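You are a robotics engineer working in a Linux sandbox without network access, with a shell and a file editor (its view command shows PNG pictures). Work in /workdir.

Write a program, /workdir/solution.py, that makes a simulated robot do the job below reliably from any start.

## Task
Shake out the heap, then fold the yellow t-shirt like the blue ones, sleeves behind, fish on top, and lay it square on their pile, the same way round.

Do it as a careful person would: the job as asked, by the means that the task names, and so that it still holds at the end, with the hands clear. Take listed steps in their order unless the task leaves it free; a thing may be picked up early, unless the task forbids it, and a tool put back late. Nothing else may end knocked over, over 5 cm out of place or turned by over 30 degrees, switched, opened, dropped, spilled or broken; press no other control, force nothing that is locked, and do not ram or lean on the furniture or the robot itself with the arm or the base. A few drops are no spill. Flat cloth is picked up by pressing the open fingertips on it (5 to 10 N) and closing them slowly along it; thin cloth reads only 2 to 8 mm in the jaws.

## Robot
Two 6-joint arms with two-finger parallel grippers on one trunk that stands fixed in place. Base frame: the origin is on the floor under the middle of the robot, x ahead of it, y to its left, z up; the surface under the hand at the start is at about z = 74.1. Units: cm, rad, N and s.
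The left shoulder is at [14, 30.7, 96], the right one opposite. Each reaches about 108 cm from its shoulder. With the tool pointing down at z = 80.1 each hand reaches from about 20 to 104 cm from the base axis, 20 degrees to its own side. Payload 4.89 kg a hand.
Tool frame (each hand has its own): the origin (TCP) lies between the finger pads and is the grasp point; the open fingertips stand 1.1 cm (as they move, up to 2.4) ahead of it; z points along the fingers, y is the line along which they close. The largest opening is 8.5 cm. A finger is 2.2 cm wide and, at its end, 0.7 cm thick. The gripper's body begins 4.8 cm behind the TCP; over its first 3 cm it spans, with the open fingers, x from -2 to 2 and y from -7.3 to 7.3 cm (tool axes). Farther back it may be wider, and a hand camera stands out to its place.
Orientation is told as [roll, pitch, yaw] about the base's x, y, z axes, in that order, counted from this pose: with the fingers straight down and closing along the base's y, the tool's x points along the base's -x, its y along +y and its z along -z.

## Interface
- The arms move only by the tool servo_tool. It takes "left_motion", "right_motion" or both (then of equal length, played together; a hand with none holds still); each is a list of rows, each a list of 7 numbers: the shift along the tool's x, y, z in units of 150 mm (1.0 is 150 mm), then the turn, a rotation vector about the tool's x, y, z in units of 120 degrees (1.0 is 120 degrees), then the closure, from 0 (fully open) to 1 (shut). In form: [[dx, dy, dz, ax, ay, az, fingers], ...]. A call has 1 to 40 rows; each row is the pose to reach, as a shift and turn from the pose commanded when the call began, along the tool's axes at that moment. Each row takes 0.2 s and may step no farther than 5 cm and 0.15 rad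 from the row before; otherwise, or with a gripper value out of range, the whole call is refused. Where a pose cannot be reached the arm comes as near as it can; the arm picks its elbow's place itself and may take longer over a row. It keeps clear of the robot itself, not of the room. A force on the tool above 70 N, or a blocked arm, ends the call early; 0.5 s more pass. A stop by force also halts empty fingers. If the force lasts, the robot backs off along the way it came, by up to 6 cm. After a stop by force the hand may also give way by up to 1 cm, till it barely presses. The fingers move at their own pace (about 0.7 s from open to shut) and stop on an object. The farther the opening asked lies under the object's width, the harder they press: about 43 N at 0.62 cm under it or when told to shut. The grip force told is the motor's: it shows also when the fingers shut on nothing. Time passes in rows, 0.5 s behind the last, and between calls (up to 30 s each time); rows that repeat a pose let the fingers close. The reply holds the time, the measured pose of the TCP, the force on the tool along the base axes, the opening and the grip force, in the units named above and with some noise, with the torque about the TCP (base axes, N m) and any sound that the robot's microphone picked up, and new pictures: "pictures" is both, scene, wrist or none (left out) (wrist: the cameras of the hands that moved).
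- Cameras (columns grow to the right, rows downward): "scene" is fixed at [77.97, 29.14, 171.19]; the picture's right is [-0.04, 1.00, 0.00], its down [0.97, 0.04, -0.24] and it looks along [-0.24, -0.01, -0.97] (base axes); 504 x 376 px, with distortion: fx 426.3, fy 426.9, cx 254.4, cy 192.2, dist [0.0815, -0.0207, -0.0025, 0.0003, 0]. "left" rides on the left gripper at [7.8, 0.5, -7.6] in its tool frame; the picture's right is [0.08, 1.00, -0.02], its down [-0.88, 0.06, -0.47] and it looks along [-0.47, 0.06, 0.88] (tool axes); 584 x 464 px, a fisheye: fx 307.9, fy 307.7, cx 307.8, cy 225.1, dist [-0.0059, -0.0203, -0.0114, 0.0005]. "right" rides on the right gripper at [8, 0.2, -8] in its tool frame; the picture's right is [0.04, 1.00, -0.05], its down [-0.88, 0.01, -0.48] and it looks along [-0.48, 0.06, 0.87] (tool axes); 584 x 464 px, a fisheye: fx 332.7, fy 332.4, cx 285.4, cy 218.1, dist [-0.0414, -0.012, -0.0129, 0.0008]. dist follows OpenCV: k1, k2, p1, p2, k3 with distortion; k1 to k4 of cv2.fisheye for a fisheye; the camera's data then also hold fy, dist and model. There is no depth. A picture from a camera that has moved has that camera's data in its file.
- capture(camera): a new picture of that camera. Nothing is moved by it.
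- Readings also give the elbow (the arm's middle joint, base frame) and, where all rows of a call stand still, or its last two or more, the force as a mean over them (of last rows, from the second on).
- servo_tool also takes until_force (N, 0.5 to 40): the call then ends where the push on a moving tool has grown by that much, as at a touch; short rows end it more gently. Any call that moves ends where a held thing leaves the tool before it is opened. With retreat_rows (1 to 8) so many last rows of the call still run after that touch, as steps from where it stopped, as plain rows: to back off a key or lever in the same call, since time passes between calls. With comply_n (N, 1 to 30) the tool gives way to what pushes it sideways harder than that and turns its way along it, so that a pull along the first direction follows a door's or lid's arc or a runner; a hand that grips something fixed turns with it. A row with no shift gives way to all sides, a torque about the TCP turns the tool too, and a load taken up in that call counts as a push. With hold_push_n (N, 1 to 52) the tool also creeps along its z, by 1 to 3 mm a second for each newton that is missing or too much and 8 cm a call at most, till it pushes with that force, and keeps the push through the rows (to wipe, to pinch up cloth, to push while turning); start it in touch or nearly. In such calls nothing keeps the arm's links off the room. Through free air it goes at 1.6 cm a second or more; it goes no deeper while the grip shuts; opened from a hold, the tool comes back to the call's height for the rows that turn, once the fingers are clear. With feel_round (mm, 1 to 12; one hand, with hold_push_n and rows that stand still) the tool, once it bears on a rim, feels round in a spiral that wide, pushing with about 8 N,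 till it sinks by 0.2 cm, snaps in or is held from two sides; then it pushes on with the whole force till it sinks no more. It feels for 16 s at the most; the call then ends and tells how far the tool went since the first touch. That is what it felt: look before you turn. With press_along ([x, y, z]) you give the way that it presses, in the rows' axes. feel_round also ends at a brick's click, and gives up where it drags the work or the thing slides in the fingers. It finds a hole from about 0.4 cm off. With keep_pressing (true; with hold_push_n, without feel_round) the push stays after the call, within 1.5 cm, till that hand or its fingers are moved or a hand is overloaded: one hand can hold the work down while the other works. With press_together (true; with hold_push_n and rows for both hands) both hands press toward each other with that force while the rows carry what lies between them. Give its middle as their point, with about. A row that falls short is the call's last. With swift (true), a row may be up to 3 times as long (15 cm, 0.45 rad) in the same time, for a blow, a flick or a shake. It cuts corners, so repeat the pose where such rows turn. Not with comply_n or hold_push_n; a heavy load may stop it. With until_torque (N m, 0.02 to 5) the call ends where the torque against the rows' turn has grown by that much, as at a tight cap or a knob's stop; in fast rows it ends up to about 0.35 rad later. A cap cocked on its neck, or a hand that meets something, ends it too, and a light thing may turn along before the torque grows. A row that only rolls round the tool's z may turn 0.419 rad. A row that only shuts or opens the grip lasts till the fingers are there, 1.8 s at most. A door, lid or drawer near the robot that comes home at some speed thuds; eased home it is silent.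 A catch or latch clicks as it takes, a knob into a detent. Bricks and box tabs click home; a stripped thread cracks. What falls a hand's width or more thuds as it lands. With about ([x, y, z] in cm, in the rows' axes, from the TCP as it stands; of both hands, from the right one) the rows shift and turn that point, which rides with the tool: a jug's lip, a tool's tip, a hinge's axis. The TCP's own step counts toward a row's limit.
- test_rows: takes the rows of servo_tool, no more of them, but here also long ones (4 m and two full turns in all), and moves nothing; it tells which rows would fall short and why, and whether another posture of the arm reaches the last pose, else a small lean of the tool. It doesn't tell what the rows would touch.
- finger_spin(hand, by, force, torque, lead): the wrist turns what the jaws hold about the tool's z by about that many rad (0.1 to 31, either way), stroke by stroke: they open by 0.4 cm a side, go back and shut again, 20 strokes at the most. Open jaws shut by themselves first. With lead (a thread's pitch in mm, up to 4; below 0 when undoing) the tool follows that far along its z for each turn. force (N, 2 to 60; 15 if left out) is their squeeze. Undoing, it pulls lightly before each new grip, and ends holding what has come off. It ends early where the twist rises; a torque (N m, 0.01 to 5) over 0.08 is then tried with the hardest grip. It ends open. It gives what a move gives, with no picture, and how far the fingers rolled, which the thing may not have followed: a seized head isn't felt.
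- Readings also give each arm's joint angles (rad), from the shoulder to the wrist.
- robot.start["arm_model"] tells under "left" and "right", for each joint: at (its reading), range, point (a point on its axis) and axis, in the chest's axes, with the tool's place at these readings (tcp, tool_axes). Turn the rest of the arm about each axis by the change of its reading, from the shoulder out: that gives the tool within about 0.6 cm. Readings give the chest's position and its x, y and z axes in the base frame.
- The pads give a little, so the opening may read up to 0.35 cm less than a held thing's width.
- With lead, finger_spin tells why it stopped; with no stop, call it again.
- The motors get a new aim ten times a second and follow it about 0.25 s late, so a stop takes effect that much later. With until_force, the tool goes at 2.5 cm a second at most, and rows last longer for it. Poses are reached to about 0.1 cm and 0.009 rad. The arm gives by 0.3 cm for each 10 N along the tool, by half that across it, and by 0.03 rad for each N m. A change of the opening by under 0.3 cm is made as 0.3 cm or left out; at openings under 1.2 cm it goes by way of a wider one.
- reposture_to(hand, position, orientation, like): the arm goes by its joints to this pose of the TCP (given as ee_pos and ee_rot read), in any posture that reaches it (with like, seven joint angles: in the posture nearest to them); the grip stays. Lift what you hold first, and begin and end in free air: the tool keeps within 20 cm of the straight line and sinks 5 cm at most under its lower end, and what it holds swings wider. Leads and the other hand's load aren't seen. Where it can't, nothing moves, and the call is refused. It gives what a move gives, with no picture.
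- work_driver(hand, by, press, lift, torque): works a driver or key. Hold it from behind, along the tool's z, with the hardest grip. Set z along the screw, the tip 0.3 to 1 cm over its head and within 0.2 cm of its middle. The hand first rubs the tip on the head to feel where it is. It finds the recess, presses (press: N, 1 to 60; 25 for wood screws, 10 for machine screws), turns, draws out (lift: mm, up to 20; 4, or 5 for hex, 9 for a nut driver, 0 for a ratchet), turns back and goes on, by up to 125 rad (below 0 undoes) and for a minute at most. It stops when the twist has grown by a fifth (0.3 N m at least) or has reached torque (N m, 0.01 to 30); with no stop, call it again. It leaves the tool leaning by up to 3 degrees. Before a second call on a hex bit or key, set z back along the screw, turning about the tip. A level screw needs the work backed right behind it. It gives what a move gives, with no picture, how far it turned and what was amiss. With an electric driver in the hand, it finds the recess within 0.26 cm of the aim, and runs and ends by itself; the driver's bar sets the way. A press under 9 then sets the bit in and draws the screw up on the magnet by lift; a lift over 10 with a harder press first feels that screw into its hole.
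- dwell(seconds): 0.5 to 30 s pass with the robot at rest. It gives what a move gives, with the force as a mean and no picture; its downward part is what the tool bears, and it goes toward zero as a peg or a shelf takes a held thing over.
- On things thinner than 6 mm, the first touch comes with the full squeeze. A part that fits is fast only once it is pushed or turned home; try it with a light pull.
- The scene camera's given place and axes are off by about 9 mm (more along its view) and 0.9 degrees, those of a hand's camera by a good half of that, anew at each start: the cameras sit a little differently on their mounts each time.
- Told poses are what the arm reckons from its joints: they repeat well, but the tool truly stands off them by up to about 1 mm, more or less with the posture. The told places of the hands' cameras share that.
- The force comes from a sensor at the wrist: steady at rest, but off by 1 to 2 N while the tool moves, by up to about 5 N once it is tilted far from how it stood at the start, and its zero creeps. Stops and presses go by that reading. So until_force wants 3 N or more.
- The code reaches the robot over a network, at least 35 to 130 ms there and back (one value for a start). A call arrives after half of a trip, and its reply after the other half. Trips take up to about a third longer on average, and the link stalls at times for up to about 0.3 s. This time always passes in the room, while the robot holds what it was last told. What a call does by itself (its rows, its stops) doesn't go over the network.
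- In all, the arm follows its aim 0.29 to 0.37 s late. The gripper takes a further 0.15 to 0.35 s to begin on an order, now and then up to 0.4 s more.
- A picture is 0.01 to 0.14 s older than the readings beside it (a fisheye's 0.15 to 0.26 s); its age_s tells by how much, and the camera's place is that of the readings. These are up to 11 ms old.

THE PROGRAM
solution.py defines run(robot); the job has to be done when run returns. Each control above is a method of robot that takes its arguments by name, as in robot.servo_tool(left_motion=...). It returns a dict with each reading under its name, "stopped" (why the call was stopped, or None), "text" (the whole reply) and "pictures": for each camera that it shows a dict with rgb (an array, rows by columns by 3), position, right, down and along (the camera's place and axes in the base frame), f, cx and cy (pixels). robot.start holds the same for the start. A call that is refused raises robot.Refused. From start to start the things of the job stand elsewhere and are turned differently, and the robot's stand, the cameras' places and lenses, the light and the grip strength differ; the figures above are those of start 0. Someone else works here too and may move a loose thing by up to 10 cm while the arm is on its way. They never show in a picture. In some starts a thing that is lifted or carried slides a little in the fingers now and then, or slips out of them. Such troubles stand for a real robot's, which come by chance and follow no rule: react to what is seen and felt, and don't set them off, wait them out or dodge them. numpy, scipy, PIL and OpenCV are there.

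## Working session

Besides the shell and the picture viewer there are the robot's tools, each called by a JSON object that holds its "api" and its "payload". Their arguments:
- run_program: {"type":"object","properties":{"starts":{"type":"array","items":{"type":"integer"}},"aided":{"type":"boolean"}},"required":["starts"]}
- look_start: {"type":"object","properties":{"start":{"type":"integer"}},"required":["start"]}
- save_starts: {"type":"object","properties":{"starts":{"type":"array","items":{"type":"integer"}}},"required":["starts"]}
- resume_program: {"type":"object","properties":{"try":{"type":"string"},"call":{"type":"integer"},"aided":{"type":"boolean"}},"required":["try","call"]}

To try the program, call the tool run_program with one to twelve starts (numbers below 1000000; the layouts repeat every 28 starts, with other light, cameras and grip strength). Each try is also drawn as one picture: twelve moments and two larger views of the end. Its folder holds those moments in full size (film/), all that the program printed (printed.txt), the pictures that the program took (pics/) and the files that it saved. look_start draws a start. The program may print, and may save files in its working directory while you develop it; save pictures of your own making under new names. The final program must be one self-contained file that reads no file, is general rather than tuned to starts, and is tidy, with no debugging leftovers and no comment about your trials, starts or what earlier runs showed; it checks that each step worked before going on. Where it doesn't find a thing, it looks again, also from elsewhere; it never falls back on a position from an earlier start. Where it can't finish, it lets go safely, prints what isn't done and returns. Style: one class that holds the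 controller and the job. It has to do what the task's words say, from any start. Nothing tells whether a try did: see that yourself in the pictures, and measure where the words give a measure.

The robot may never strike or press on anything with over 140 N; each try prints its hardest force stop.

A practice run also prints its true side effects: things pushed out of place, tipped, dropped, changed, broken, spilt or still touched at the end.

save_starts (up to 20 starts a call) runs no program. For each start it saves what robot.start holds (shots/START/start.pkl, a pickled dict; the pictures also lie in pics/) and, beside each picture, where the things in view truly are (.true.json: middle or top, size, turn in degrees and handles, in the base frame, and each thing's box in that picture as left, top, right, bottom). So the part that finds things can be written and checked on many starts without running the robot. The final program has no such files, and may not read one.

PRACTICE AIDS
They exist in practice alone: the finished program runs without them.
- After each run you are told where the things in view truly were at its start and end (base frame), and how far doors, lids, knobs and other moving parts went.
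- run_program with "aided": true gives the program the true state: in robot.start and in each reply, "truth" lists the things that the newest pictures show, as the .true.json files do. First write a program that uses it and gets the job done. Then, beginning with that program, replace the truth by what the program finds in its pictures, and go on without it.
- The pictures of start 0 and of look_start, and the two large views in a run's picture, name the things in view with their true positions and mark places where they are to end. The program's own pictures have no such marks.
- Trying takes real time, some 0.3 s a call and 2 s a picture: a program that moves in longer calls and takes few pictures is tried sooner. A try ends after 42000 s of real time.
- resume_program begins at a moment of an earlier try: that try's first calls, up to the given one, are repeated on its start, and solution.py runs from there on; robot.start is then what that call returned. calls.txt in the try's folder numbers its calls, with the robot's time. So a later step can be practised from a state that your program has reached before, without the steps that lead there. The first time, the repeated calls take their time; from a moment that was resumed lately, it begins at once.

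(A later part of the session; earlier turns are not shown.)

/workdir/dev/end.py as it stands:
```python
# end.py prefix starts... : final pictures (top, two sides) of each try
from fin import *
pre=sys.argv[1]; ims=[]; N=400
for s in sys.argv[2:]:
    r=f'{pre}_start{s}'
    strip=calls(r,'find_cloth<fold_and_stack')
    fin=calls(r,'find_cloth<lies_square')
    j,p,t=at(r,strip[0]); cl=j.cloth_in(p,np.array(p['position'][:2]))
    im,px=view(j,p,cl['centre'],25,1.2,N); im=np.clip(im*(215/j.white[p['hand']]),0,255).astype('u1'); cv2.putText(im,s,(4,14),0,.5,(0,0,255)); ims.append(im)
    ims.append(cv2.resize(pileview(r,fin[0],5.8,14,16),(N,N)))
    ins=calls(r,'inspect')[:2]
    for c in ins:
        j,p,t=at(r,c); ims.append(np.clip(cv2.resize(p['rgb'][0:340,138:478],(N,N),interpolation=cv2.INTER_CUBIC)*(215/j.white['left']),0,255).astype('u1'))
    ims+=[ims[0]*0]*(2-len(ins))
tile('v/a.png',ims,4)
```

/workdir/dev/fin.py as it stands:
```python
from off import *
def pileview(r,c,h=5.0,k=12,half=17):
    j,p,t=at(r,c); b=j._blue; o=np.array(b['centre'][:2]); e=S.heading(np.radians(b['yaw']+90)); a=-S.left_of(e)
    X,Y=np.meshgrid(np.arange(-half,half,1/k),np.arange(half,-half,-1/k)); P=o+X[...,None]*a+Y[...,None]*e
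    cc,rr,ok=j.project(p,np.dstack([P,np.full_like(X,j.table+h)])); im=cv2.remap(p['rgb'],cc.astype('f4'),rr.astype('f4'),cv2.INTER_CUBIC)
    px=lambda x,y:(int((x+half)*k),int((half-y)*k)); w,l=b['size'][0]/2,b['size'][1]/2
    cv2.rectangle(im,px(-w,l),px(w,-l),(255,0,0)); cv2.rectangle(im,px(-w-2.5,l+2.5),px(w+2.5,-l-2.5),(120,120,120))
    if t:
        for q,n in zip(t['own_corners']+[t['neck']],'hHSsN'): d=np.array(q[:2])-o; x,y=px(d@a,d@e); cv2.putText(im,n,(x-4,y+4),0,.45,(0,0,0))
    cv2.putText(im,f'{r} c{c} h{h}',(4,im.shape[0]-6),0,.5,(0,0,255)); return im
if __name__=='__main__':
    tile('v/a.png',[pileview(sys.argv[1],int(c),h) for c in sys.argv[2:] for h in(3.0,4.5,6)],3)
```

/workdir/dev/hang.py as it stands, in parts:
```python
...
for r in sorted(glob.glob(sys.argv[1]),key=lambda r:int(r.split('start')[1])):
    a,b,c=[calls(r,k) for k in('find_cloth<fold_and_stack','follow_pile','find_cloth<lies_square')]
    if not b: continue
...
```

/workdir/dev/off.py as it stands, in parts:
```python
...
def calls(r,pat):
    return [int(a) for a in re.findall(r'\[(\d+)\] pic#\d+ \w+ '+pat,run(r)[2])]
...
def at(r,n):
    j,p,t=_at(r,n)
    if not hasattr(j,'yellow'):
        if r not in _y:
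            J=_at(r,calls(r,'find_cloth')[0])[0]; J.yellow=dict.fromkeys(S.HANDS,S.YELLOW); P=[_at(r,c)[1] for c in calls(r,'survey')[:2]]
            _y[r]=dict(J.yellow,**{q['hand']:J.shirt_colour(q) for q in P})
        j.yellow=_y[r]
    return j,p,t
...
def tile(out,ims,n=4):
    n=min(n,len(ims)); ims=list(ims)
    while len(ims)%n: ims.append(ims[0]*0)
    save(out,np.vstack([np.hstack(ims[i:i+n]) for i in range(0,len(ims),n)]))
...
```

{"api": "run_program", "payload": {"starts": [29,30,32,34,35,36,37,39,40,47,50,52], "aided": true}}

```text
start 29: the program ran to its end; ended at 385 s after 177 calls; force stops 0; side effects: none; picture: runs/020_start29/film.png
truly, at the start (base frame, cm): yellow t-shirt middle [70.7, 39.5, 75.8], its own corners (two of the hem, then the upper outer ends) [[70.2, 34.2, 73.4], [68.3, 39.6, 73.3], [69.4, 47.7, 73.2], [78.0, 32.0, 73.2]], the middle of its top edge [70.5, 43.3, 76.4], 21% lying open; folded blue t-shirt middle [58.2, 0.9, 76.2], turned -101.0 degrees; folded blue t-shirt middle [59.2, 0.6, 74.1], turned -104.0 degrees
truly, at the end (base frame, cm): yellow t-shirt middle [57.3, 0.8, 78.8], its own corners (two of the hem, then the upper outer ends) [[66.9, 2.3, 77.6], [63.6, -3.9, 78.6], [60.8, 3.8, 79.9], [58.4, -0.3, 77.7]], the middle of its top edge [69.1, -1.0, 77.5], 28% lying open; folded blue t-shirt middle [58.2, 0.9, 76.2], turned -101.0 degrees; folded blue t-shirt middle [59.2, 0.6, 74.1], turned -104.0 degrees
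truly, parts that move: second window handle turns from 0 (shut) to 90 (open) degrees: 0 at the start, 0 to 0 on the way, 0 at the end
The yellow t-shirt lies folded on the pile.

start 30: the program ran to its end; ended at 369 s after 162 calls; force stops 0; side effects: none; picture: runs/020_start30/film.png
truly, at the start (base frame, cm): yellow t-shirt middle [75.1, 14.9, 77.4], its own corners (two of the hem, then the upper outer ends) [[68.4, 16.4, 74.2], [73.9, 15.2, 74.2], [75.9, 5.2, 74.1], [71.1, 24.2, 74.6]], the middle of its top edge [83.9, 12.5, 74.2], 20% lying open; folded blue t-shirt middle [62.3, -20.4, 77.1], turned -114.0 degrees; folded blue t-shirt middle [63.2, -20.8, 75.0], turned -116.0 degrees; sewing basket middle [95.7, -27.9, 77.5], turned 74.0 degrees
truly, at the end (base frame, cm): yellow t-shirt middle [61.6, -20.2, 79.6], its own corners (two of the hem, then the upper outer ends) [[70.6, -21.2, 78.3], [67.7, -25.4, 78.7], [66.6, -17.5, 80.8], [62.8, -21.3, 79.6]], the middle of its top edge [71.5, -23.6, 78.3], 26% lying open; folded blue t-shirt middle [62.3, -20.4, 77.1], turned -114.0 degrees; folded blue t-shirt middle [63.2, -20.8, 75.0], turned -116.0 degrees
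The yellow t-shirt lies folded on the pile.

start 32: the program ran to its end; ended at 678 s after 324 calls; force stops 0; side effects: none; picture: runs/020_start32/film.png
truly, at the start (base frame, cm): yellow t-shirt middle [70.5, 37.9, 77.6], its own corners (two of the hem, then the upper outer ends) [[63.8, 34.7, 74.7], [69.4, 33.3, 74.7], [74.8, 28.7, 74.6], [63.2, 44.4, 75.1]], the middle of its top edge [79.9, 37.6, 74.7], 19% lying open; folded blue t-shirt middle [70.6, -1.6, 77.7], turned -88.0 degrees; folded blue t-shirt middle [71.6, -1.4, 75.5], turned -91.0 degrees
truly, at the end (base frame, cm): yellow t-shirt middle [69.4, -0.9, 80.3], its own corners (two of the hem, then the upper outer ends) [[78.2, 0.2, 79.6], [77.5, -1.5, 79.7], [73.1, 3.1, 80.3], [73.0, -6.1, 80.0]], the middle of its top edge [80.8, -1.2, 78.9], 26% lying open; folded blue t-shirt middle [70.6, -1.6, 77.7], turned -88.0 degrees; folded blue t-shirt middle [71.6, -1.4, 75.5], turned -91.0 degrees
truly, parts that move: second window handle turns from 0 (shut) to 90 (open) degrees: 0 at the start, 0 to 0 on the way, 0 at the end
The yellow t-shirt lies folded on the pile.

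start 34: the program ran to its end; ended at 460 s after 221 calls; force stops 0; side effects: none; picture: runs/020_start34/film.png
truly, at the start (base frame, cm): yellow t-shirt middle [74.4, 38.0, 77.9], its own corners (two of the hem, then the upper outer ends) [[79.9, 43.7, 74.9], [74.0, 39.2, 79.3], [75.5, 50.0, 75.2], [78.1, 30.8, 75.3]], the middle of its top edge [66.0, 43.8, 75.0], 19% lying open; folded blue t-shirt middle [63.9, 3.6, 77.9], turned -105.0 degrees; folded blue t-shirt middle [64.8, 3.3, 75.8], turned -107.0 degrees
truly, at the end (base frame, cm): yellow t-shirt middle [62.3, 4.1, 80.4], its own corners (two of the hem, then the upper outer ends) [[69.8, 3.4, 79.2], [67.1, -0.1, 79.7], [68.1, 7.2, 81.5], [65.8, 5.3, 80.8]], the middle of its top edge [74.2, 1.5, 79.2], 28% lying open; folded blue t-shirt middle [63.9, 3.6, 77.9], turned -105.0 degrees; folded blue t-shirt middle [64.8, 3.3, 75.8], turned -107.0 degrees
The yellow t-shirt lies folded on the pile.

start 35: the program ran to its end; ended at 544 s after 251 calls; force stops 0; side effects: none; picture: runs/020_start35/film.png
truly, at the start (base frame, cm): yellow t-shirt middle [80.9, 24.4, 77.0], its own corners (two of the hem, then the upper outer ends) [[76.6, 19.6, 74.4], [80.0, 24.7, 74.4], [82.2, 34.2, 74.4], [85.7, 20.5, 74.4]], the middle of its top edge [81.2, 31.2, 77.6], 21% lying open; folded blue t-shirt middle [71.8, -11.5, 77.4], turned -109.0 degrees; folded blue t-shirt middle [72.7, -12.0, 75.3], turned -112.0 degrees
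truly, at the end (base frame, cm): yellow t-shirt middle [71.4, -11.4, 79.9], its own corners (two of the hem, then the upper outer ends) [[79.3, -13.5, 80.1], [79.1, -16.4, 79.6], [76.3, -9.2, 80.2], [73.5, -16.4, 79.5]], the middle of its top edge [82.5, -14.7, 79.5], 27% lying open; folded blue t-shirt middle [71.8, -11.5, 77.4], turned -109.0 degrees; folded blue t-shirt middle [72.7, -12.0, 75.3], turned -112.0 degrees
The yellow t-shirt lies folded on the pile.

start 36: the program ran to its end; ended at 602 s after 274 calls; force stops 0; side effects: none; picture: runs/020_start36/film.png
truly, at the start (base frame, cm): yellow t-shirt middle [73.2, 27.6, 76.6], its own corners (two of the hem, then the upper outer ends) [[81.7, 25.0, 73.8], [76.2, 26.7, 73.7], [73.5, 37.0, 73.7], [81.1, 19.4, 74.2]], the middle of its top edge [65.5, 28.8, 73.7], 20% lying open; folded blue t-shirt middle [67.0, -2.4, 76.7], turned -76.0 degrees; folded blue t-shirt middle [68.0, -1.3, 74.6], turned -79.0 degrees
truly, at the end (base frame, cm): yellow t-shirt middle [66.6, -3.0, 79.0], its own corners (two of the hem, then the upper outer ends) [[73.1, 0.8, 78.4], [74.3, -6.3, 78.1], [69.3, 0.9, 80.1], [68.2, 0.9, 79.0]], the middle of its top edge [78.7, 0.2, 77.7], 29% lying open; folded blue t-shirt middle [67.0, -2.4, 76.7], turned -76.0 degrees; folded blue t-shirt middle [68.0, -1.3, 74.6], turned -79.0 degrees
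The yellow t-shirt lies folded on the pile.

start 37: the program ran to its end; ended at 450 s after 213 calls; force stops 0; side effects: none; picture: runs/020_start37/film.png
truly, at the start (base frame, cm): yellow t-shirt middle [73.7, 24.2, 77.7], its own corners (two of the hem, then the upper outer ends) [[71.4, 19.4, 75.2], [70.8, 25.4, 75.1], [74.3, 33.5, 75.1], [79.1, 20.5, 75.1]], the middle of its top edge [77.8, 30.7, 77.2], 20% lying open; folded blue t-shirt middle [68.5, -13.4, 78.1], turned -70.0 degrees; folded blue t-shirt middle [69.3, -12.9, 76.0], turned -73.0 degrees
truly, at the end (base frame, cm): yellow t-shirt middle [68.0, -13.5, 80.6], its own corners (two of the hem, then the upper outer ends) [[74.9, -10.7, 80.3], [75.2, -15.0, 80.0], [69.9, -9.6, 81.0], [70.8, -13.4, 79.7]], the middle of its top edge [79.8, -10.3, 80.0], 27% lying open; folded blue t-shirt middle [68.5, -13.4, 78.1], turned -70.0 degrees; folded blue t-shirt middle [69.3, -12.9, 76.0], turned -73.0 degrees; sewing basket middle [100.8, -17.6, 78.5], turned 92.0 degrees
The yellow t-shirt lies folded on the pile.

start 39: the program ran to its end; ended at 604 s after 260 calls; force stops 0; side effects: none; picture: runs/020_start39/film.png
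truly, at the start (base frame, cm): yellow t-shirt middle [66.0, 38.8, 77.6], its own corners (two of the hem, then the upper outer ends) [[65.7, 34.9, 74.4], [63.7, 40.3, 74.4], [63.5, 48.4, 74.3], [72.0, 35.8, 74.3]], the middle of its top edge [65.4, 42.5, 79.6], 18% lying open; folded blue t-shirt middle [67.6, 5.8, 77.3], turned -111.0 degrees; folded blue t-shirt middle [68.4, 6.3, 75.2], turned -114.0 degrees
truly, at the end (base frame, cm): yellow t-shirt middle [67.9, 6.7, 79.7], its own corners (two of the hem, then the upper outer ends) [[75.4, 8.1, 78.5], [74.6, 2.0, 78.9], [72.2, 9.6, 80.3], [69.1, 3.5, 79.3]], the middle of its top edge [77.2, 2.4, 78.6], 26% lying open; folded blue t-shirt middle [67.6, 5.8, 77.3], turned -111.0 degrees; folded blue t-shirt middle [68.4, 6.3, 75.2], turned -114.0 degrees
truly, parts that move: second window handle turns from 0 (shut) to 90 (open) degrees: 0 at the start, 0 to 0 on the way, 0 at the end
The yellow t-shirt lies folded on the pile.

start 40: the program ran to its end; ended at 321 s after 143 calls; force stops 0; side effects: none; picture: runs/020_start40/film.png
truly, at the start (base frame, cm): yellow t-shirt middle [71.7, 40.8, 77.4], its own corners (two of the hem, then the upper outer ends) [[77.8, 37.2, 73.9], [76.7, 45.4, 73.9], [68.1, 38.4, 73.9], [77.7, 32.5, 74.3]], the middle of its top edge [72.5, 39.0, 74.8], 19% lying open; folded blue t-shirt middle [59.4, 8.7, 76.9], turned -112.0 degrees; folded blue t-shirt middle [60.3, 9.1, 74.8], turned -114.0 degrees
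truly, at the end (base frame, cm): yellow t-shirt middle [59.0, 8.8, 79.5], its own corners (two of the hem, then the upper outer ends) [[66.5, 5.7, 78.6], [63.9, 5.3, 78.0], [59.7, 11.6, 80.4], [64.2, 12.3, 79.5]], the middle of its top edge [69.3, 4.1, 78.5], 25% lying open; folded blue t-shirt middle [59.4, 8.7, 76.9], turned -112.0 degrees; folded blue t-shirt middle [60.3, 9.1, 74.8], turned -114.0 degrees
The yellow t-shirt lies folded on the pile.

start 47: the program ran to its end; ended at 346 s after 154 calls; force stops 0; side effects: none; picture: runs/020_start47/film.png
truly, at the start (base frame, cm): yellow t-shirt middle [73.1, 38.0, 76.5], its own corners (two of the hem, then the upper outer ends) [[77.8, 42.6, 74.3], [80.3, 36.6, 74.3], [77.6, 27.8, 75.2], [72.2, 41.1, 74.3]], the middle of its top edge [70.0, 30.7, 75.5], 24% lying open; folded blue t-shirt middle [59.6, 9.1, 77.3], turned -98.0 degrees; folded blue t-shirt middle [60.7, 9.4, 75.2], turned -100.0 degrees
truly, at the end (base frame, cm): yellow t-shirt middle [59.5, 9.1, 79.8], its own corners (two of the hem, then the upper outer ends) [[68.8, 12.3, 78.5], [67.4, 7.4, 78.6], [63.1, 11.3, 79.4], [58.4, 6.3, 79.2]], the middle of its top edge [70.6, 7.8, 78.5], 26% lying open; folded blue t-shirt middle [59.6, 9.1, 77.3], turned -98.0 degrees; folded blue t-shirt middle [60.7, 9.4, 75.2], turned -100.0 degrees
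The yellow t-shirt lies folded on the pile.

start 50: the program ran to its end; ended at 330 s after 155 calls; force stops 0; side effects: none; picture: runs/020_start50/film.png
truly, at the start (base frame, cm): yellow t-shirt middle [75.4, 11.9, 78.0], its own corners (two of the hem, then the upper outer ends) [[76.0, 19.9, 75.1], [73.9, 13.9, 75.1], [70.3, 6.3, 75.0], [71.3, 18.7, 76.7]], the middle of its top edge [74.8, 5.8, 76.7], 18% lying open; folded blue t-shirt middle [65.3, -12.3, 78.1], turned -108.0 degrees; folded blue t-shirt middle [66.3, -12.6, 75.9], turned -111.0 degrees
truly, at the end (base frame, cm): yellow t-shirt middle [64.9, -11.9, 80.6], its own corners (two of the hem, then the upper outer ends) [[74.5, -13.6, 79.8], [71.4, -16.1, 80.3], [69.3, -9.2, 80.7], [66.3, -16.6, 80.1]], the middle of its top edge [75.5, -15.5, 79.9], 27% lying open; folded blue t-shirt middle [65.3, -12.3, 78.1], turned -108.0 degrees; folded blue t-shirt middle [66.3, -12.6, 75.9], turned -111.0 degrees; sewing basket middle [92.7, -26.0, 78.4], turned 88.0 degrees
The yellow t-shirt lies folded on the pile.

start 52: the program ran to its end; ended at 332 s after 151 calls; force stops 0; side effects: none; picture: runs/020_start52/film.png
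truly, at the start (base frame, cm): yellow t-shirt middle [69.3, 42.7, 77.8], its own corners (two of the hem, then the upper outer ends) [[67.4, 44.1, 74.4], [68.8, 38.7, 74.4], [77.0, 41.5, 77.2], [61.9, 42.0, 74.3]], the middle of its top edge [71.1, 38.2, 75.9], 16% lying open; folded blue t-shirt middle [60.7, 5.6, 77.3], turned -96.0 degrees; folded blue t-shirt middle [61.7, 5.4, 75.2], turned -98.0 degrees
truly, at the end (base frame, cm): yellow t-shirt middle [60.3, 5.1, 79.7], its own corners (two of the hem, then the upper outer ends) [[68.0, 4.8, 78.5], [66.0, 0.3, 78.5], [64.0, 9.6, 80.8], [63.3, 3.7, 79.8]], the middle of its top edge [71.6, 3.8, 78.5], 27% lying open; folded blue t-shirt middle [60.7, 5.6, 77.3], turned -96.0 degrees; folded blue t-shirt middle [61.7, 5.4, 75.2], turned -98.0 degrees
truly, parts that move: second window handle turns from 0 (shut) to 90 (open) degrees: 0 at the start, 0 to 0 on the way, 0 at the end
The yellow t-shirt lies folded on the pile.
```

```bash
cd /workdir; for r in runs/020*; do echo $r $(grep -m1 VARIANT $r/log.txt) $(grep -oE "real=[0-9]+" $r/log.txt | tail -1) shakes=$(grep -c "shake<lay_away" $r/log.txt) lays=$(grep -c "shake<lay_by" $r/log.txt); grep -E "STACKED" $r/log.txt | sed "s/{'name.*top_z/ top_z/; s/, 'own.*//"; grep -E "TEXT|STOP" $r/log.txt | cut -c1-200; done; python3 dev/end.py 020 29 30 32 34
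```

```text
runs/020_start29 VARIANT 0.3 real=4381 shakes=4 lays=1
STACKED [[0.5, 0.2], [0.3, 0.7]] [[0.5, 0.3], [0.5, 1.2]] fill 0.9 bare 0.0 fish 0.7 [ 1.1 -0.4]  top_z': 81.3
[6] touch<survey rows=40 t=15.9 real=12 | l [57.4, 57.0, 75.3] Fz -0.1 gap 4.24 STOP stopped in row 31 (left hand): the force on the tool changed by as much as was asked; the commanded pose now lies o
[11] touch<survey rows=40 t=29.4 real=23 | l [57.9, -0.2, 79.1] Fz 2.9 gap 4.28 STOP stopped in row 21 (left hand): the force on the tool changed by as much as was asked; the commanded pose now lies o
runs/020_start30 VARIANT 0.5 real=4015 shakes=3 lays=2
STACKED [[0.8, -0.2], [0.8, -0.2]] [[0.6, 0.3], [1.1, 1.1]] fill 0.86 bare 0.0 fish 0.95 [-0.2 -1.2]  top_z': 82.0
[6] touch<survey rows=40 t=14.5 real=11 | l [81.9, 41.5, 76.3] Fz 1.1 gap 4.24 STOP stopped in row 25 (left hand): the force on the tool changed by as much as was asked; the commanded pose now lies on
[11] touch<survey rows=40 t=27.9 real=23 | l [62.7, -20.6, 80.2] Fz 2.4 gap 4.31 STOP stopped in row 20 (left hand): the force on the tool changed by as much as was asked; the commanded pose now lies 
    TEXT ['left hand out of reach, approached as far as the arm can: row 26 (row 26: the arm would meet the other arm; short by 1.1 cm and 0.122 rad)']
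runs/020_start32 VARIANT 0.3 real=6540 shakes=6 lays=2
STACKED [[1.7, 2.2], [0.6, -0.8]] [[1.9, 0.5], [0.4, 0.8]] fill 0.86 bare 0.0 fish 1.04 [0.5 1.6]  top_z': 83.0
STACKED [[-0.9, 0.9], [0.1, 0.7]] [[0.5, 0.4], [0.5, 1.5]] fill 0.88 bare 0.0 fish 0.99 [0.8 1.3]  top_z': 82.9
[6] touch<survey rows=40 t=14.1 real=12 | l [54.6, 61.3, 76.8] Fz 1.1 gap 4.24 STOP stopped in row 22 (left hand): the force on the tool changed by as much as was asked; the commanded pose now lies on
[11] touch<survey rows=40 t=26.9 real=22 | l [69.1, -1.2, 80.6] Fz 1.8 gap 4.28 STOP stopped in row 19 (left hand): the force on the tool changed by as much as was asked; the commanded pose now lies o
[208] take_heap<shake_out rows=9 t=440.3 real=4671 | l [68.8, -1.3, 85.5] Fz 0.1 gap 0.0 STOP stopped in row 9 (left hand): the held thing left the tool; the commanded pose is now the measured one
runs/020_start34 VARIANT 0.3 real=5402 shakes=4 lays=1
STACKED [[-0.2, 1.4], [-0.0, -0.2]] [[0.4, 0.3], [0.4, 0.8]] fill 0.92 bare 0.0 fish 0.91 [1.2 0.3]  top_z': 83.0
[6] touch<survey rows=40 t=13.0 real=11 | l [59.6, 56.4, 77.0] Fz 1.0 gap 4.28 STOP stopped in row 20 (left hand): the force on the tool changed by as much as was asked; the commanded pose now lies on
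[11] touch<survey rows=39 t=25.5 real=22 | l [63.7, 3.2, 80.8] Fz 1.7 gap 4.23 STOP stopped in row 20 (left hand): the force on the tool changed by as much as was asked; the commanded pose now lies on
runs/020_start35 VARIANT 0.3 real=6111 shakes=6 lays=2
STACKED [[0.1, -0.4], [0.2, 0.8]] [[0.4, 0.4], [0.4, 1.0]] fill 0.91 bare 0.0 fish 0.85 [1.7 0.3]  top_z': 82.0
[6] touch<survey rows=40 t=13.2 real=11 | l [67.8, 45.3, 76.4] Fz 0.9 gap 4.32 STOP stopped in row 23 (left hand): the force on the tool changed by as much as was asked; the commanded pose now lies on
[11] touch<survey rows=40 t=25.8 real=21 | l [71.4, -11.6, 80.3] Fz 2.7 gap 4.23 STOP stopped in row 20 (left hand): the force on the tool changed by as much as was asked; the commanded pose now lies 
runs/020_start36 VARIANT 0.5 real=6208 shakes=4 lays=4
STACKED [[0.4, -0.2], [-0.3, 1.4]] [[0.7, 0.3], [0.2, 2.1]] fill 0.86 bare 0.0 fish 0.87 [ 2.4 -0.7]  top_z': 81.7
STACKED [[1.0, 0.6], [-0.8, 1.2]] [[0.9, 0.3], [0.4, 0.9]] fill 0.9 bare 0.0 fish 0.82 [1.7 1.5]  top_z': 81.3
[6] touch<survey rows=40 t=14.9 real=12 | l [63.5, 53.4, 75.8] Fz 0.4 gap 4.28 STOP stopped in row 28 (left hand): the force on the tool changed by as much as was asked; the commanded pose now lies on
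[11] touch<survey rows=40 t=28.1 real=23 | l [67.2, -2.2, 79.6] Fz 2.1 gap 4.28 STOP stopped in row 20 (left hand): the force on the tool changed by as much as was asked; the commanded pose now lies o
runs/020_start37 VARIANT 0.3 real=5844 shakes=5 lays=2
STACKED [[-0.4, -0.0], [-0.4, 1.0]] [[0.4, 0.1], [0.3, 1.0]] fill 0.92 bare 0.0 fish 0.77 [2.1 0. ]  top_z': 83.0
[6] touch<survey rows=40 t=12.4 real=10 | l [64.6, 49.3, 77.3] Fz 0.1 gap 4.2 STOP stopped in row 17 (left hand): the force on the tool changed by as much as was asked; the commanded pose now lies on 
[11] touch<survey rows=40 t=24.7 real=21 | l [68.4, -13.7, 81.1] Fz 1.6 gap 4.27 STOP stopped in row 19 (left hand): the force on the tool changed by as much as was asked; the commanded pose now lies 
runs/020_start39 VARIANT 0.5 real=6243 shakes=4 lays=4
STACKED [[0.5, -0.2], [-0.0, 0.2]] [[0.6, 0.3], [0.4, 2.0]] fill 0.87 bare 1.5 fish 0.73 [ 1.5 -0.4]  top_z': 82.5
STACKED [[-0.4, -1.2], [0.6, 0.2]] [[0.7, 0.2], [0.3, 0.8]] fill 0.9 bare 0.0 fish 0.7 [ 1.  -0.1]  top_z': 82.9
[6] touch<survey rows=40 t=14.1 real=11 | l [51.5, 62.2, 76.4] Fz 1.3 gap 4.29 STOP stopped in row 24 (left hand): the force on the tool changed by as much as was asked; the commanded pose now lies on
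[11] touch<survey rows=40 t=27.0 real=22 | l [67.5, 5.9, 80.2] Fz 2.5 gap 4.29 STOP stopped in row 20 (left hand): the force on the tool changed by as much as was asked; the commanded pose now lies on
runs/020_start40 VARIANT 0.5 real=3190 shakes=2 lays=2
STACKED [[-0.2, -0.8], [-1.2, 0.8]] [[0.4, 0.3], [0.3, 1.0]] fill 0.91 bare 0.0 fish 1.03 [1.3 0.7]  top_z': 82.1
[6] touch<survey rows=40 t=14.8 real=12 | l [55.8, 57.6, 76.0] Fz 0.4 gap 4.24 STOP stopped in row 26 (left hand): the force on the tool changed by as much as was asked; the commanded pose now lies on
[11] touch<survey rows=40 t=27.5 real=23 | l [59.4, 8.7, 79.8] Fz 3.7 gap 4.32 STOP stopped in row 21 (left hand): the force on the tool changed by as much as was asked; the commanded pose now lies on
runs/020_start47 VARIANT 0.3 real=4304 shakes=3 lays=1
STACKED [[0.1, -1.2], [0.2, 1.2]] [[0.5, 0.3], [0.8, 1.4]] fill 0.88 bare 0.0 fish 0.96 [1.9 0.1]  top_z': 81.9
[6] touch<survey rows=40 t=13.8 real=11 | l [57.8, 53.4, 76.4] Fz 0.5 gap 4.23 STOP stopped in row 24 (left hand): the force on the tool changed by as much as was asked; the commanded pose now lies on
[11] touch<survey rows=40 t=26.2 real=22 | l [58.2, 9.2, 80.3] Fz 1.4 gap 4.23 STOP stopped in row 20 (left hand): the force on the tool changed by as much as was asked; the commanded pose now lies on
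runs/020_start50 VARIANT 0.5 real=3623 shakes=2 lays=1
STACKED [[0.0, -0.2], [0.3, 0.5]] [[0.2, 0.2], [0.3, 0.8]] fill 0.94 bare 0.0 fish 1.01 [1.3 0.3]  top_z': 83.2
[6] touch<survey rows=40 t=12.7 real=11 | l [69.4, 39.0, 77.1] Fz 1.1 gap 4.31 STOP stopped in row 20 (left hand): the force on the tool changed by as much as was asked; the commanded pose now lies on
[11] touch<survey rows=40 t=25.5 real=23 | l [64.7, -12.7, 81.0] Fz 2.1 gap 4.19 STOP stopped in row 20 (left hand): the force on the tool changed by as much as was asked; the commanded pose now lies 
runs/020_start52 VARIANT 0.5 real=3635 shakes=2 lays=3
STACKED [[1.0, -0.3], [-0.3, 0.7]] [[0.6, 0.3], [0.3, 1.3]] fill 0.9 bare 0.0 fish 0.85 [ 1.  -0.6]  top_z': 82.2
[6] touch<survey rows=40 t=14.1 real=12 | l [53.6, 60.8, 76.5] Fz 1.2 gap 4.23 STOP stopped in row 24 (left hand): the force on the tool changed by as much as was asked; the commanded pose now lies on
[11] touch<survey rows=40 t=26.6 real=22 | l [60.9, 5.8, 80.3] Fz 2.4 gap 4.23 STOP stopped in row 20 (left hand): the force on the tool changed by as much as was asked; the commanded pose now lies on
```

View /workdir/v/a.png

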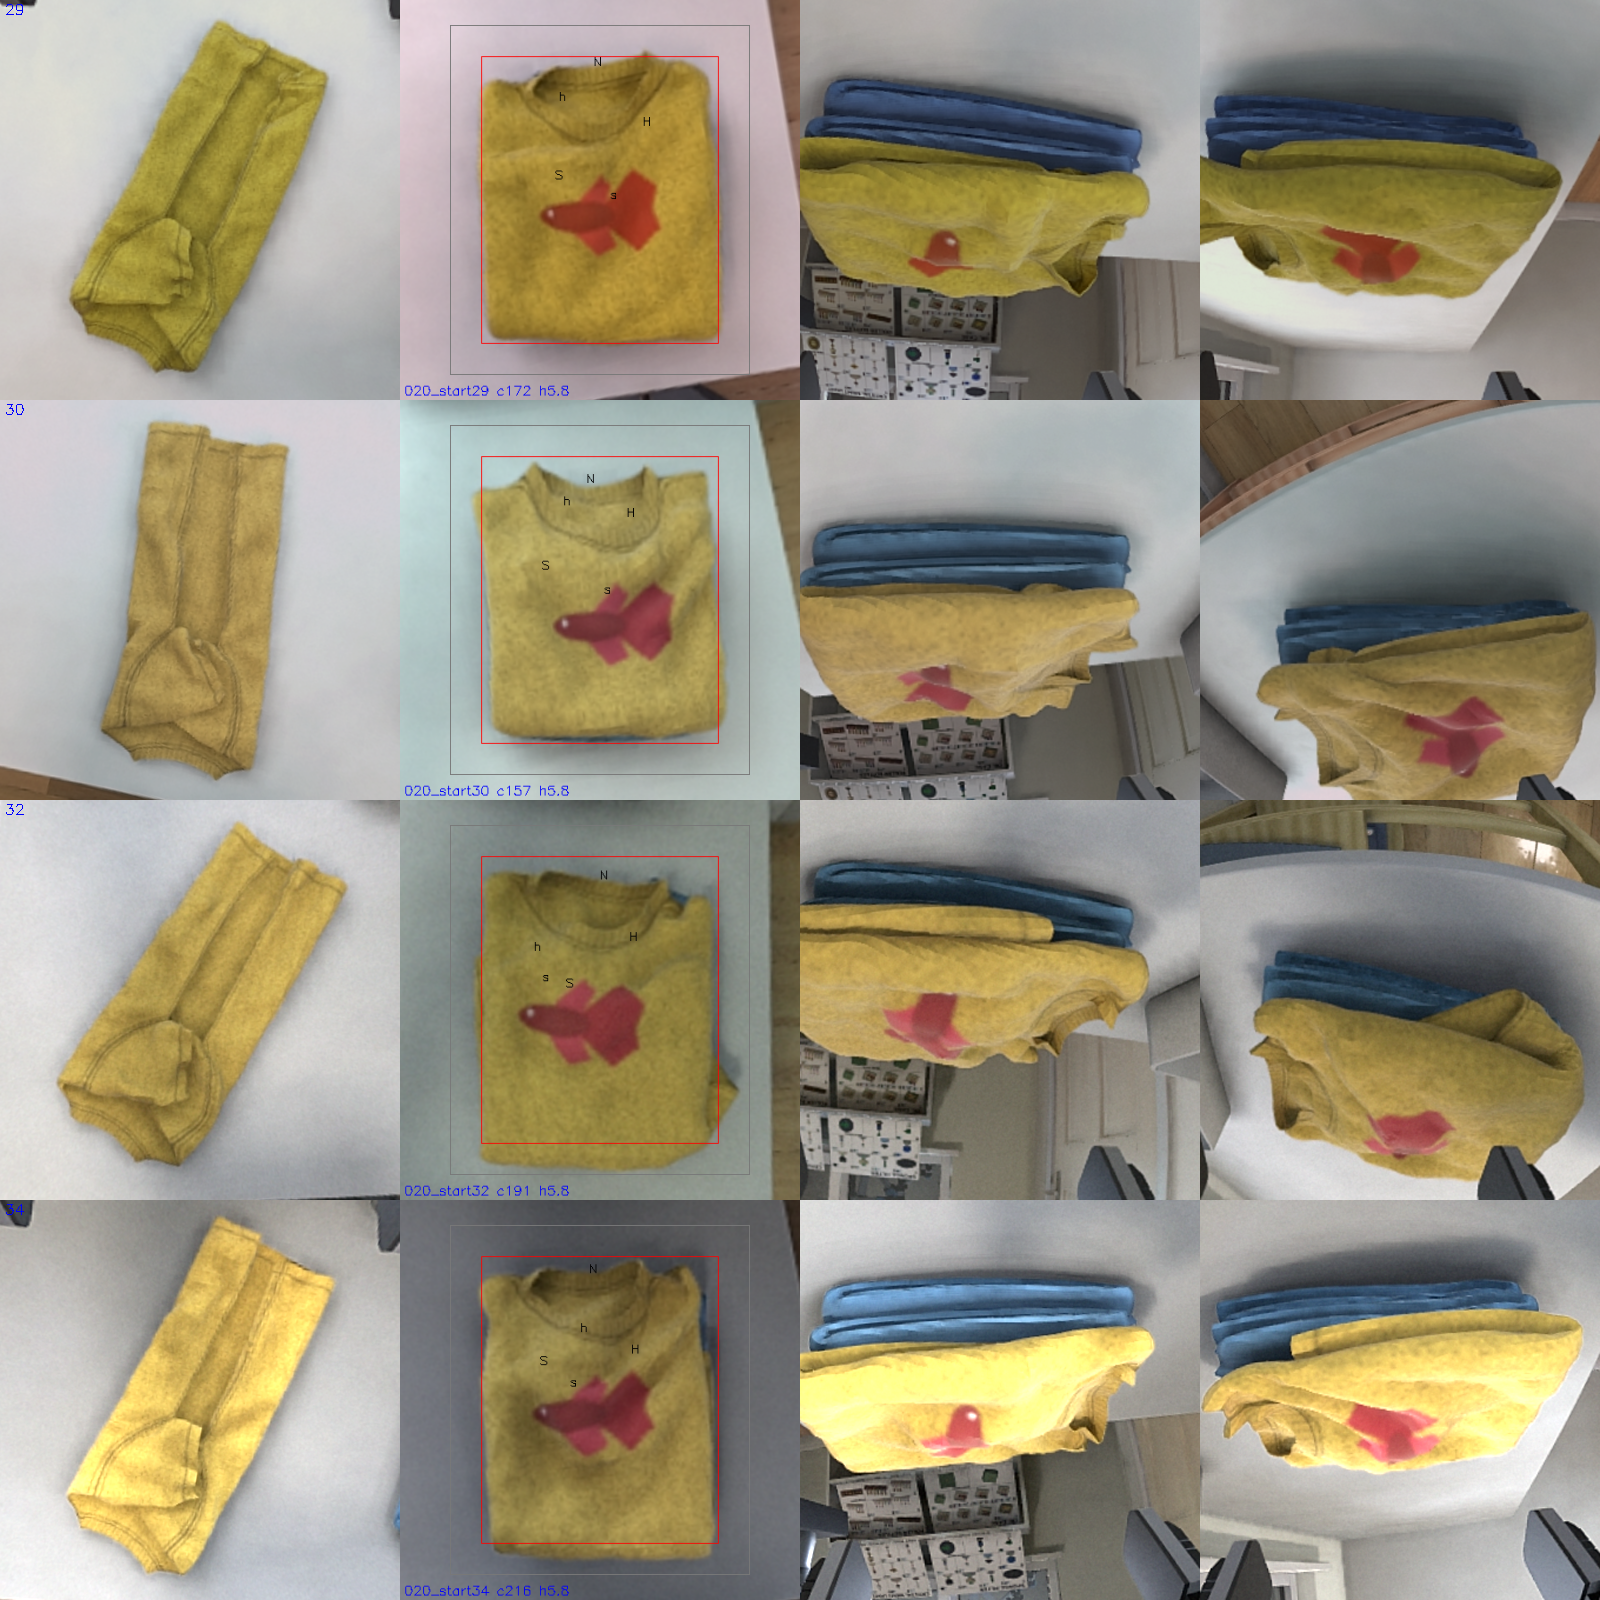

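```bash
cd /workdir; cat > dev/end2.py <<'EOF'
# end2.py prefix : all final top views
from fin import *
ims=[]
for d in sorted(glob.glob('runs/'+sys.argv[1]+'*')):
    r=d[5:]
    for c in calls(r,'find_cloth<lies_square'):
        j,p,t=at(r,c); im=pileview(r,c,6.2,12,15); 
        g=200/np.percentile(im,90); im=np.clip(im*g,0,255).astype('u1')
        cv2.putText(im,'top %.1f'%(t['top_z']-j._blue['centre'][2]-1.0),(4,14),0,.5,(0,0,255)); ims.append(im)
tile('v/a.png',ims,5)
EOF
python3 dev/end2.py 020; sed -i "s/follow_pile/drape/g" dev/hang.py; cat dev/hang.py; python3 dev/hang.py 'runs/020*'
```

```text
from off import *
for r in sorted(glob.glob(sys.argv[1]),key=lambda r:int(r.split('start')[1])):
    a,b,c=[calls(r,k) for k in('find_cloth<fold_and_stack','drape','find_cloth<lies_square')]
    if not b: continue
    print(r,re.findall('VARIANT.*',run(r)[2]))
    f=lambda t,T:' '.join(f'{n}{np.round(T(np.array(q)),1).tolist()}'.replace(' ','') for q,n in zip(t['own_corners']+[t['neck']],'hHSsN'))
    if a:
        j,p,t=at(r,a[0]); cl=j.cloth_in(p,np.array(p['position'][:2]),1.0); u=np.linalg.svd(cl['spots']-cl['centre'],full_matrices=False)[2][0]; u*=np.sign(u@(t['neck'][:2]-cl['centre'])); top=cl['centre']+u*np.percentile((cl['spots']-cl['centre'])@u,99.9)
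        print('  strip',f(t,lambda q:[(q[:2]-top)@S.left_of(u),(q[:2]-top)@u,q[2]-j.table]),'top',round(t['top_z']-j.table,1))
    j,p,t=at(r,b[0]); tips=np.array([j.pose(h)[:3]+2.37*j.axes(j.pose(h))[:,2] for h in S.HANDS]); m=tips.mean(0); e=j.pile['along']
    if t: print('  hang ',f(t,lambda q:[-(q-m)[:2]@S.left_of(e),(q-m)[2],(q-m)[:2]@e]),'gaps',j.gap('left'),j.gap('right'))
    if c:
        j,p,t=at(r,c[0]); B=j._blue; o=np.array(B['centre'][:2]); e=S.heading(np.radians(B['yaw']+90)); T=lambda q:[-(q[:2]-o)@S.left_of(e),(q[:2]-o)@e,q[2]-j.table]
        print('  end  ',f(t,T),'\n     top',round(t['top_z']-j.table,1),'centre',np.round(T(np.array(t['centre'])),1),'corners',str([np.round(T(np.array(q))[:2],1).tolist() for q in t['corners']]).replace(' ',''),'pile est',np.round(T(np.array([*j.pile['centre'],0]))[:2],1),round(np.degrees(S.wrapped(S.bearing(j.pile['along'])-S.bearing(e))),1))
runs/020_start29 ['VARIANT 0.3']
  strip h[-0.6,-41.7,2.0] H[3.1,-39.6,2.4] S[-3.6,-9.3,1.8] s[3.7,-9.3,2.5] N[-0.0,-0.3,0.2] top 5.2
  hang  h[0.4,-37.7,4.0] H[3.9,-36.0,3.6] S[-3.1,-5.2,0.2] s[3.2,-4.1,3.0] N[0.2,-1.0,-0.5] gaps 0.36 0.52
  end   h[-3.0,8.3,4.5] H[3.7,6.2,5.5] S[-3.3,2.0,6.8] s[1.1,0.4,4.6] N[-0.2,11.1,4.4] 
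     top 8.2 centre [ 0.3 -0.9  5.7] corners [[9.4,-10.9],[8.6,10.3],[-9.3,9.1],[-8.8,-10.7]] pile est [-0.1 -0.1] 0.2
runs/020_start30 ['VARIANT 0.5']
  strip h[-1.6,-43.0,0.7] H[3.1,-40.7,1.4] S[-4.6,-9.0,1.2] s[3.6,-8.9,1.9] N[-0.9,-0.8,0.1] top 2.5
  hang  h[0.4,-38.8,4.1] H[2.1,-37.0,3.4] S[-4.5,-4.3,1.6] s[2.6,-5.5,3.0] N[-0.4,-0.8,-0.5] gaps 0.36 0.72
  end   h[-2.6,7.9,4.2] H[2.4,7.0,4.6] S[-4.4,2.7,6.7] s[0.6,0.8,5.5] N[-0.8,9.7,4.2] 
     top 7.9 centre [ 0.1 -0.7  5.5] corners [[9.8,-10.0],[7.9,9.4],[-10.0,8.0],[-8.7,-9.9]] pile est [-0.1 -0.2] 1.1
runs/020_start32 ['VARIANT 0.3']
  strip h[-1.9,-40.9,1.6] H[0.8,-42.1,1.7] S[-2.4,-10.3,1.5] s[4.3,-9.2,2.4] N[-0.7,-0.6,0.3] top 3.3
  hang  h[1.8,-37.6,0.9] H[2.4,-38.3,2.6] S[-2.3,-5.5,0.6] s[1.5,-3.5,5.7] N[-0.7,-0.0,-0.9] gaps 0.44 0.36
  end   h[-5.1,4.3,4.7] H[2.6,5.0,4.7] S[-2.5,1.3,6.7] s[-4.3,1.9,5.1] N[0.2,10.0,5.1] 
     top 8.5 centre [-0.7 -2.2  5.6] corners [[-9.5,-12.4],[8.3,-11.5],[8.4,8.0],[-9.3,9.7]] pile est [-0.1 -0.3] -0.8
runs/020_start34 ['VARIANT 0.3']
  strip h[-2.7,-42.7,0.9] H[1.8,-41.4,1.4] S[-5.2,-9.2,1.8] s[3.9,-10.0,2.2] N[-0.8,-0.9,0.3] top 3.4
  hang  h[1.0,-38.9,2.2] H[3.3,-37.5,3.9] S[-4.4,-4.3,0.7] s[1.2,-5.9,5.6] N[-0.3,0.0,-0.6] gaps 0.36 0.45
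  end   h[-1.3,5.8,4.5] H[2.7,4.0,5.0] S[-4.6,3.1,6.8] s[-2.1,1.4,6.1] N[-0.6,10.5,4.5] 
     top 8.3 centre [-0.1 -1.7  5.7] corners [[8.8,-12.3],[6.4,10.6],[-9.6,9.2],[-8.3,-12.0]] pile est [-0.2 -0.1] 1.0
runs/020_start35 ['VARIANT 0.3']
  strip h[-2.4,-40.9,2.0] H[0.8,-41.4,1.6] S[-2.8,-9.3,1.7] s[4.9,-9.2,2.5] N[0.6,-0.7,0.3] top 3.2
  hang  h[-1.0,-37.1,4.3] H[0.6,-36.9,3.5] S[-3.1,-3.7,0.5] s[4.5,-3.3,2.8] N[0.2,-0.0,-0.9] gaps 0.6 0.39
  end   h[-0.6,7.7,5.9] H[2.3,8.5,5.4] S[-3.6,3.5,6.0] s[4.1,3.2,5.3] N[-0.5,11.2,5.3] 
     top 7.8 centre [ 0.  -0.4  5.7] corners [[8.1,-10.3],[8.9,9.6],[-9.5,10.5],[-8.3,-10.3]] pile est [-0.1 -0.1] 0.1
runs/020_start36 ['VARIANT 0.5']
  strip h[-0.9,-41.0,2.1] H[3.3,-40.0,1.2] S[-4.1,-10.6,0.9] s[4.2,-8.7,2.9] N[0.7,-0.9,0.2] top 3.3
  hang  h[-1.4,-37.9,2.4] H[1.0,-35.8,1.1] S[-4.3,-4.2,0.7] s[3.5,-4.7,3.3] N[1.0,-0.6,-0.0] gaps 0.44 0.47
  end   h[-3.6,5.5,4.3] H[2.4,3.3,4.3] S[-4.4,3.3,6.5] s[1.9,0.5,6.2] N[0.3,8.4,5.7] 
     top 8.1 centre [ 0.3 -0.3  5.6] corners [[-8.4,-9.7],[9.4,-9.7],[7.6,12.5],[-8.9,9.5]] pile est [-0.1  0. ] 0.0
runs/020_start37 ['VARIANT 0.3']
  strip h[-1.3,-41.3,2.7] H[3.1,-39.3,2.2] S[-2.1,-9.2,2.3] s[3.4,-8.9,2.4] N[0.5,-0.5,0.1] top 3.2
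  hang  h[1.0,-36.7,3.9] H[2.1,-36.4,5.1] S[-2.7,-4.4,1.9] s[3.5,-3.7,3.1] N[1.6,-0.6,-0.4] gaps 0.43 0.48
  end   h[-0.3,6.9,5.3] H[3.8,5.7,5.0] S[-3.1,2.6,6.0] s[0.8,2.2,4.7] N[1.0,11.7,5.0] 
     top 8.0 centre [-0.1 -0.5  5.6] corners [[-8.9,-9.8],[8.5,-11.1],[8.5,11.9],[-8.5,10.3]] pile est [-0.1  0. ] -1.2
runs/020_start39 ['VARIANT 0.5']
  strip h[-0.9,-41.4,1.6] H[3.5,-38.6,0.6] S[-4.8,-9.2,1.4] s[1.8,-9.3,2.2] N[-1.0,-0.5,0.2] top 3.6
  hang  h[-3.4,-37.1,-0.1] H[4.8,-35.6,1.2] S[-4.1,-4.0,1.0] s[0.3,-4.4,4.5] N[-0.6,-0.6,-0.9] gaps 0.51 0.68
  end   h[-3.5,1.6,4.3] H[4.1,5.7,5.0] S[-4.2,2.8,6.9] s[1.0,1.0,4.7] N[-0.1,8.7,4.9] 
     top 8.3 centre [-0.  -0.8  5.6] corners [[9.6,-10.3],[6.5,11.0],[-7.9,9.0],[-8.9,-10.4]] pile est [-0.2 -0.2] 0.4
runs/020_start40 ['VARIANT 0.5']
  strip h[-2.6,-40.1,2.3] H[1.7,-42.9,1.7] S[-2.2,-10.8,1.2] s[-1.7,-10.3,3.1] N[0.7,-0.5,0.2] top 3.5
  hang  h[2.7,-35.5,6.4] H[4.7,-38.4,6.7] S[-2.3,-7.2,0.8] s[-4.0,-6.5,2.3] N[-0.3,-0.3,-0.6] gaps 0.48 0.44
  end   h[0.1,7.7,4.9] H[1.5,5.4,4.3] S[-2.8,-0.8,6.7] s[-5.1,3.1,5.8] N[0.6,10.9,4.8] 
     top 8.4 centre [ 0.1 -0.4  5.8] corners [[8.3,-9.6],[8.3,9.3],[-7.7,11.3],[-7.9,-10.2]] pile est [-0.  -0.2] 0.2
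runs/020_start47 ['VARIANT 0.3']
  strip h[-2.0,-40.9,0.9] H[2.6,-42.2,1.3] S[-1.3,-8.8,1.6] s[0.8,-9.3,2.8] N[-0.6,-0.5,0.1] top 4.0
  hang  h[-6.1,-38.1,5.1] H[0.5,-37.3,5.3] S[-2.4,-4.1,2.2] s[2.8,-7.2,5.9] N[0.0,-0.5,-1.3] gaps 0.73 0.45
  end   h[-4.4,8.7,4.3] H[0.6,8.0,4.4] S[-2.7,3.2,5.2] s[2.9,-0.8,5.0] N[-0.2,11.1,4.3] 
     top 7.7 centre [ 0.  -0.1  5.6] corners [[-8.7,-9.2],[8.7,-9.5],[8.2,10.3],[-7.5,10.5]] pile est [-0.1 -0.1] 0.9
runs/020_start50 ['VARIANT 0.5']
  strip h[-0.9,-42.7,1.8] H[3.1,-39.6,2.7] S[-4.2,-9.2,1.3] s[3.6,-9.5,2.7] N[-0.7,-0.6,0.2] top 3.2
  hang  h[1.8,-37.7,3.6] H[2.3,-36.0,3.3] S[-3.9,-3.9,0.8] s[4.0,-3.2,2.9] N[-0.5,-0.7,-0.9] gaps 0.53 0.43
  end   h[-1.6,9.2,4.9] H[1.7,7.0,5.4] S[-4.2,2.8,5.8] s[3.8,2.3,5.2] N[-0.1,10.7,5.0] 
     top 8.3 centre [-0.3 -0.5  5.7] corners [[8.6,-10.2],[9.0,9.5],[-9.0,10.1],[-9.1,-10.2]] pile est [-0.2 -0.2] -0.4
runs/020_start52 ['VARIANT 0.5']
  strip h[-4.0,-40.7,0.7] H[2.2,-39.2,1.4] S[-4.6,-9.3,1.1] s[2.6,-8.9,1.5] N[-0.6,-0.4,0.2] top 3.4
  hang  h[1.7,-37.3,4.3] H[5.1,-35.3,2.1] S[-4.3,-3.9,0.9] s[2.4,-2.9,2.9] N[-0.2,-0.9,-0.9] gaps 0.45 0.64
  end   h[0.0,7.3,4.3] H[4.7,5.8,4.3] S[-4.3,2.9,6.6] s[1.6,2.8,5.6] N[0.7,11.0,4.3] 
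     top 8.0 centre [ 0.5 -0.3  5.5] corners [[10.3,-9.3],[8.3,10.0],[-9.1,9.4],[-7.8,-10.3]] pile est [-0.1 -0.1] 1.7
```

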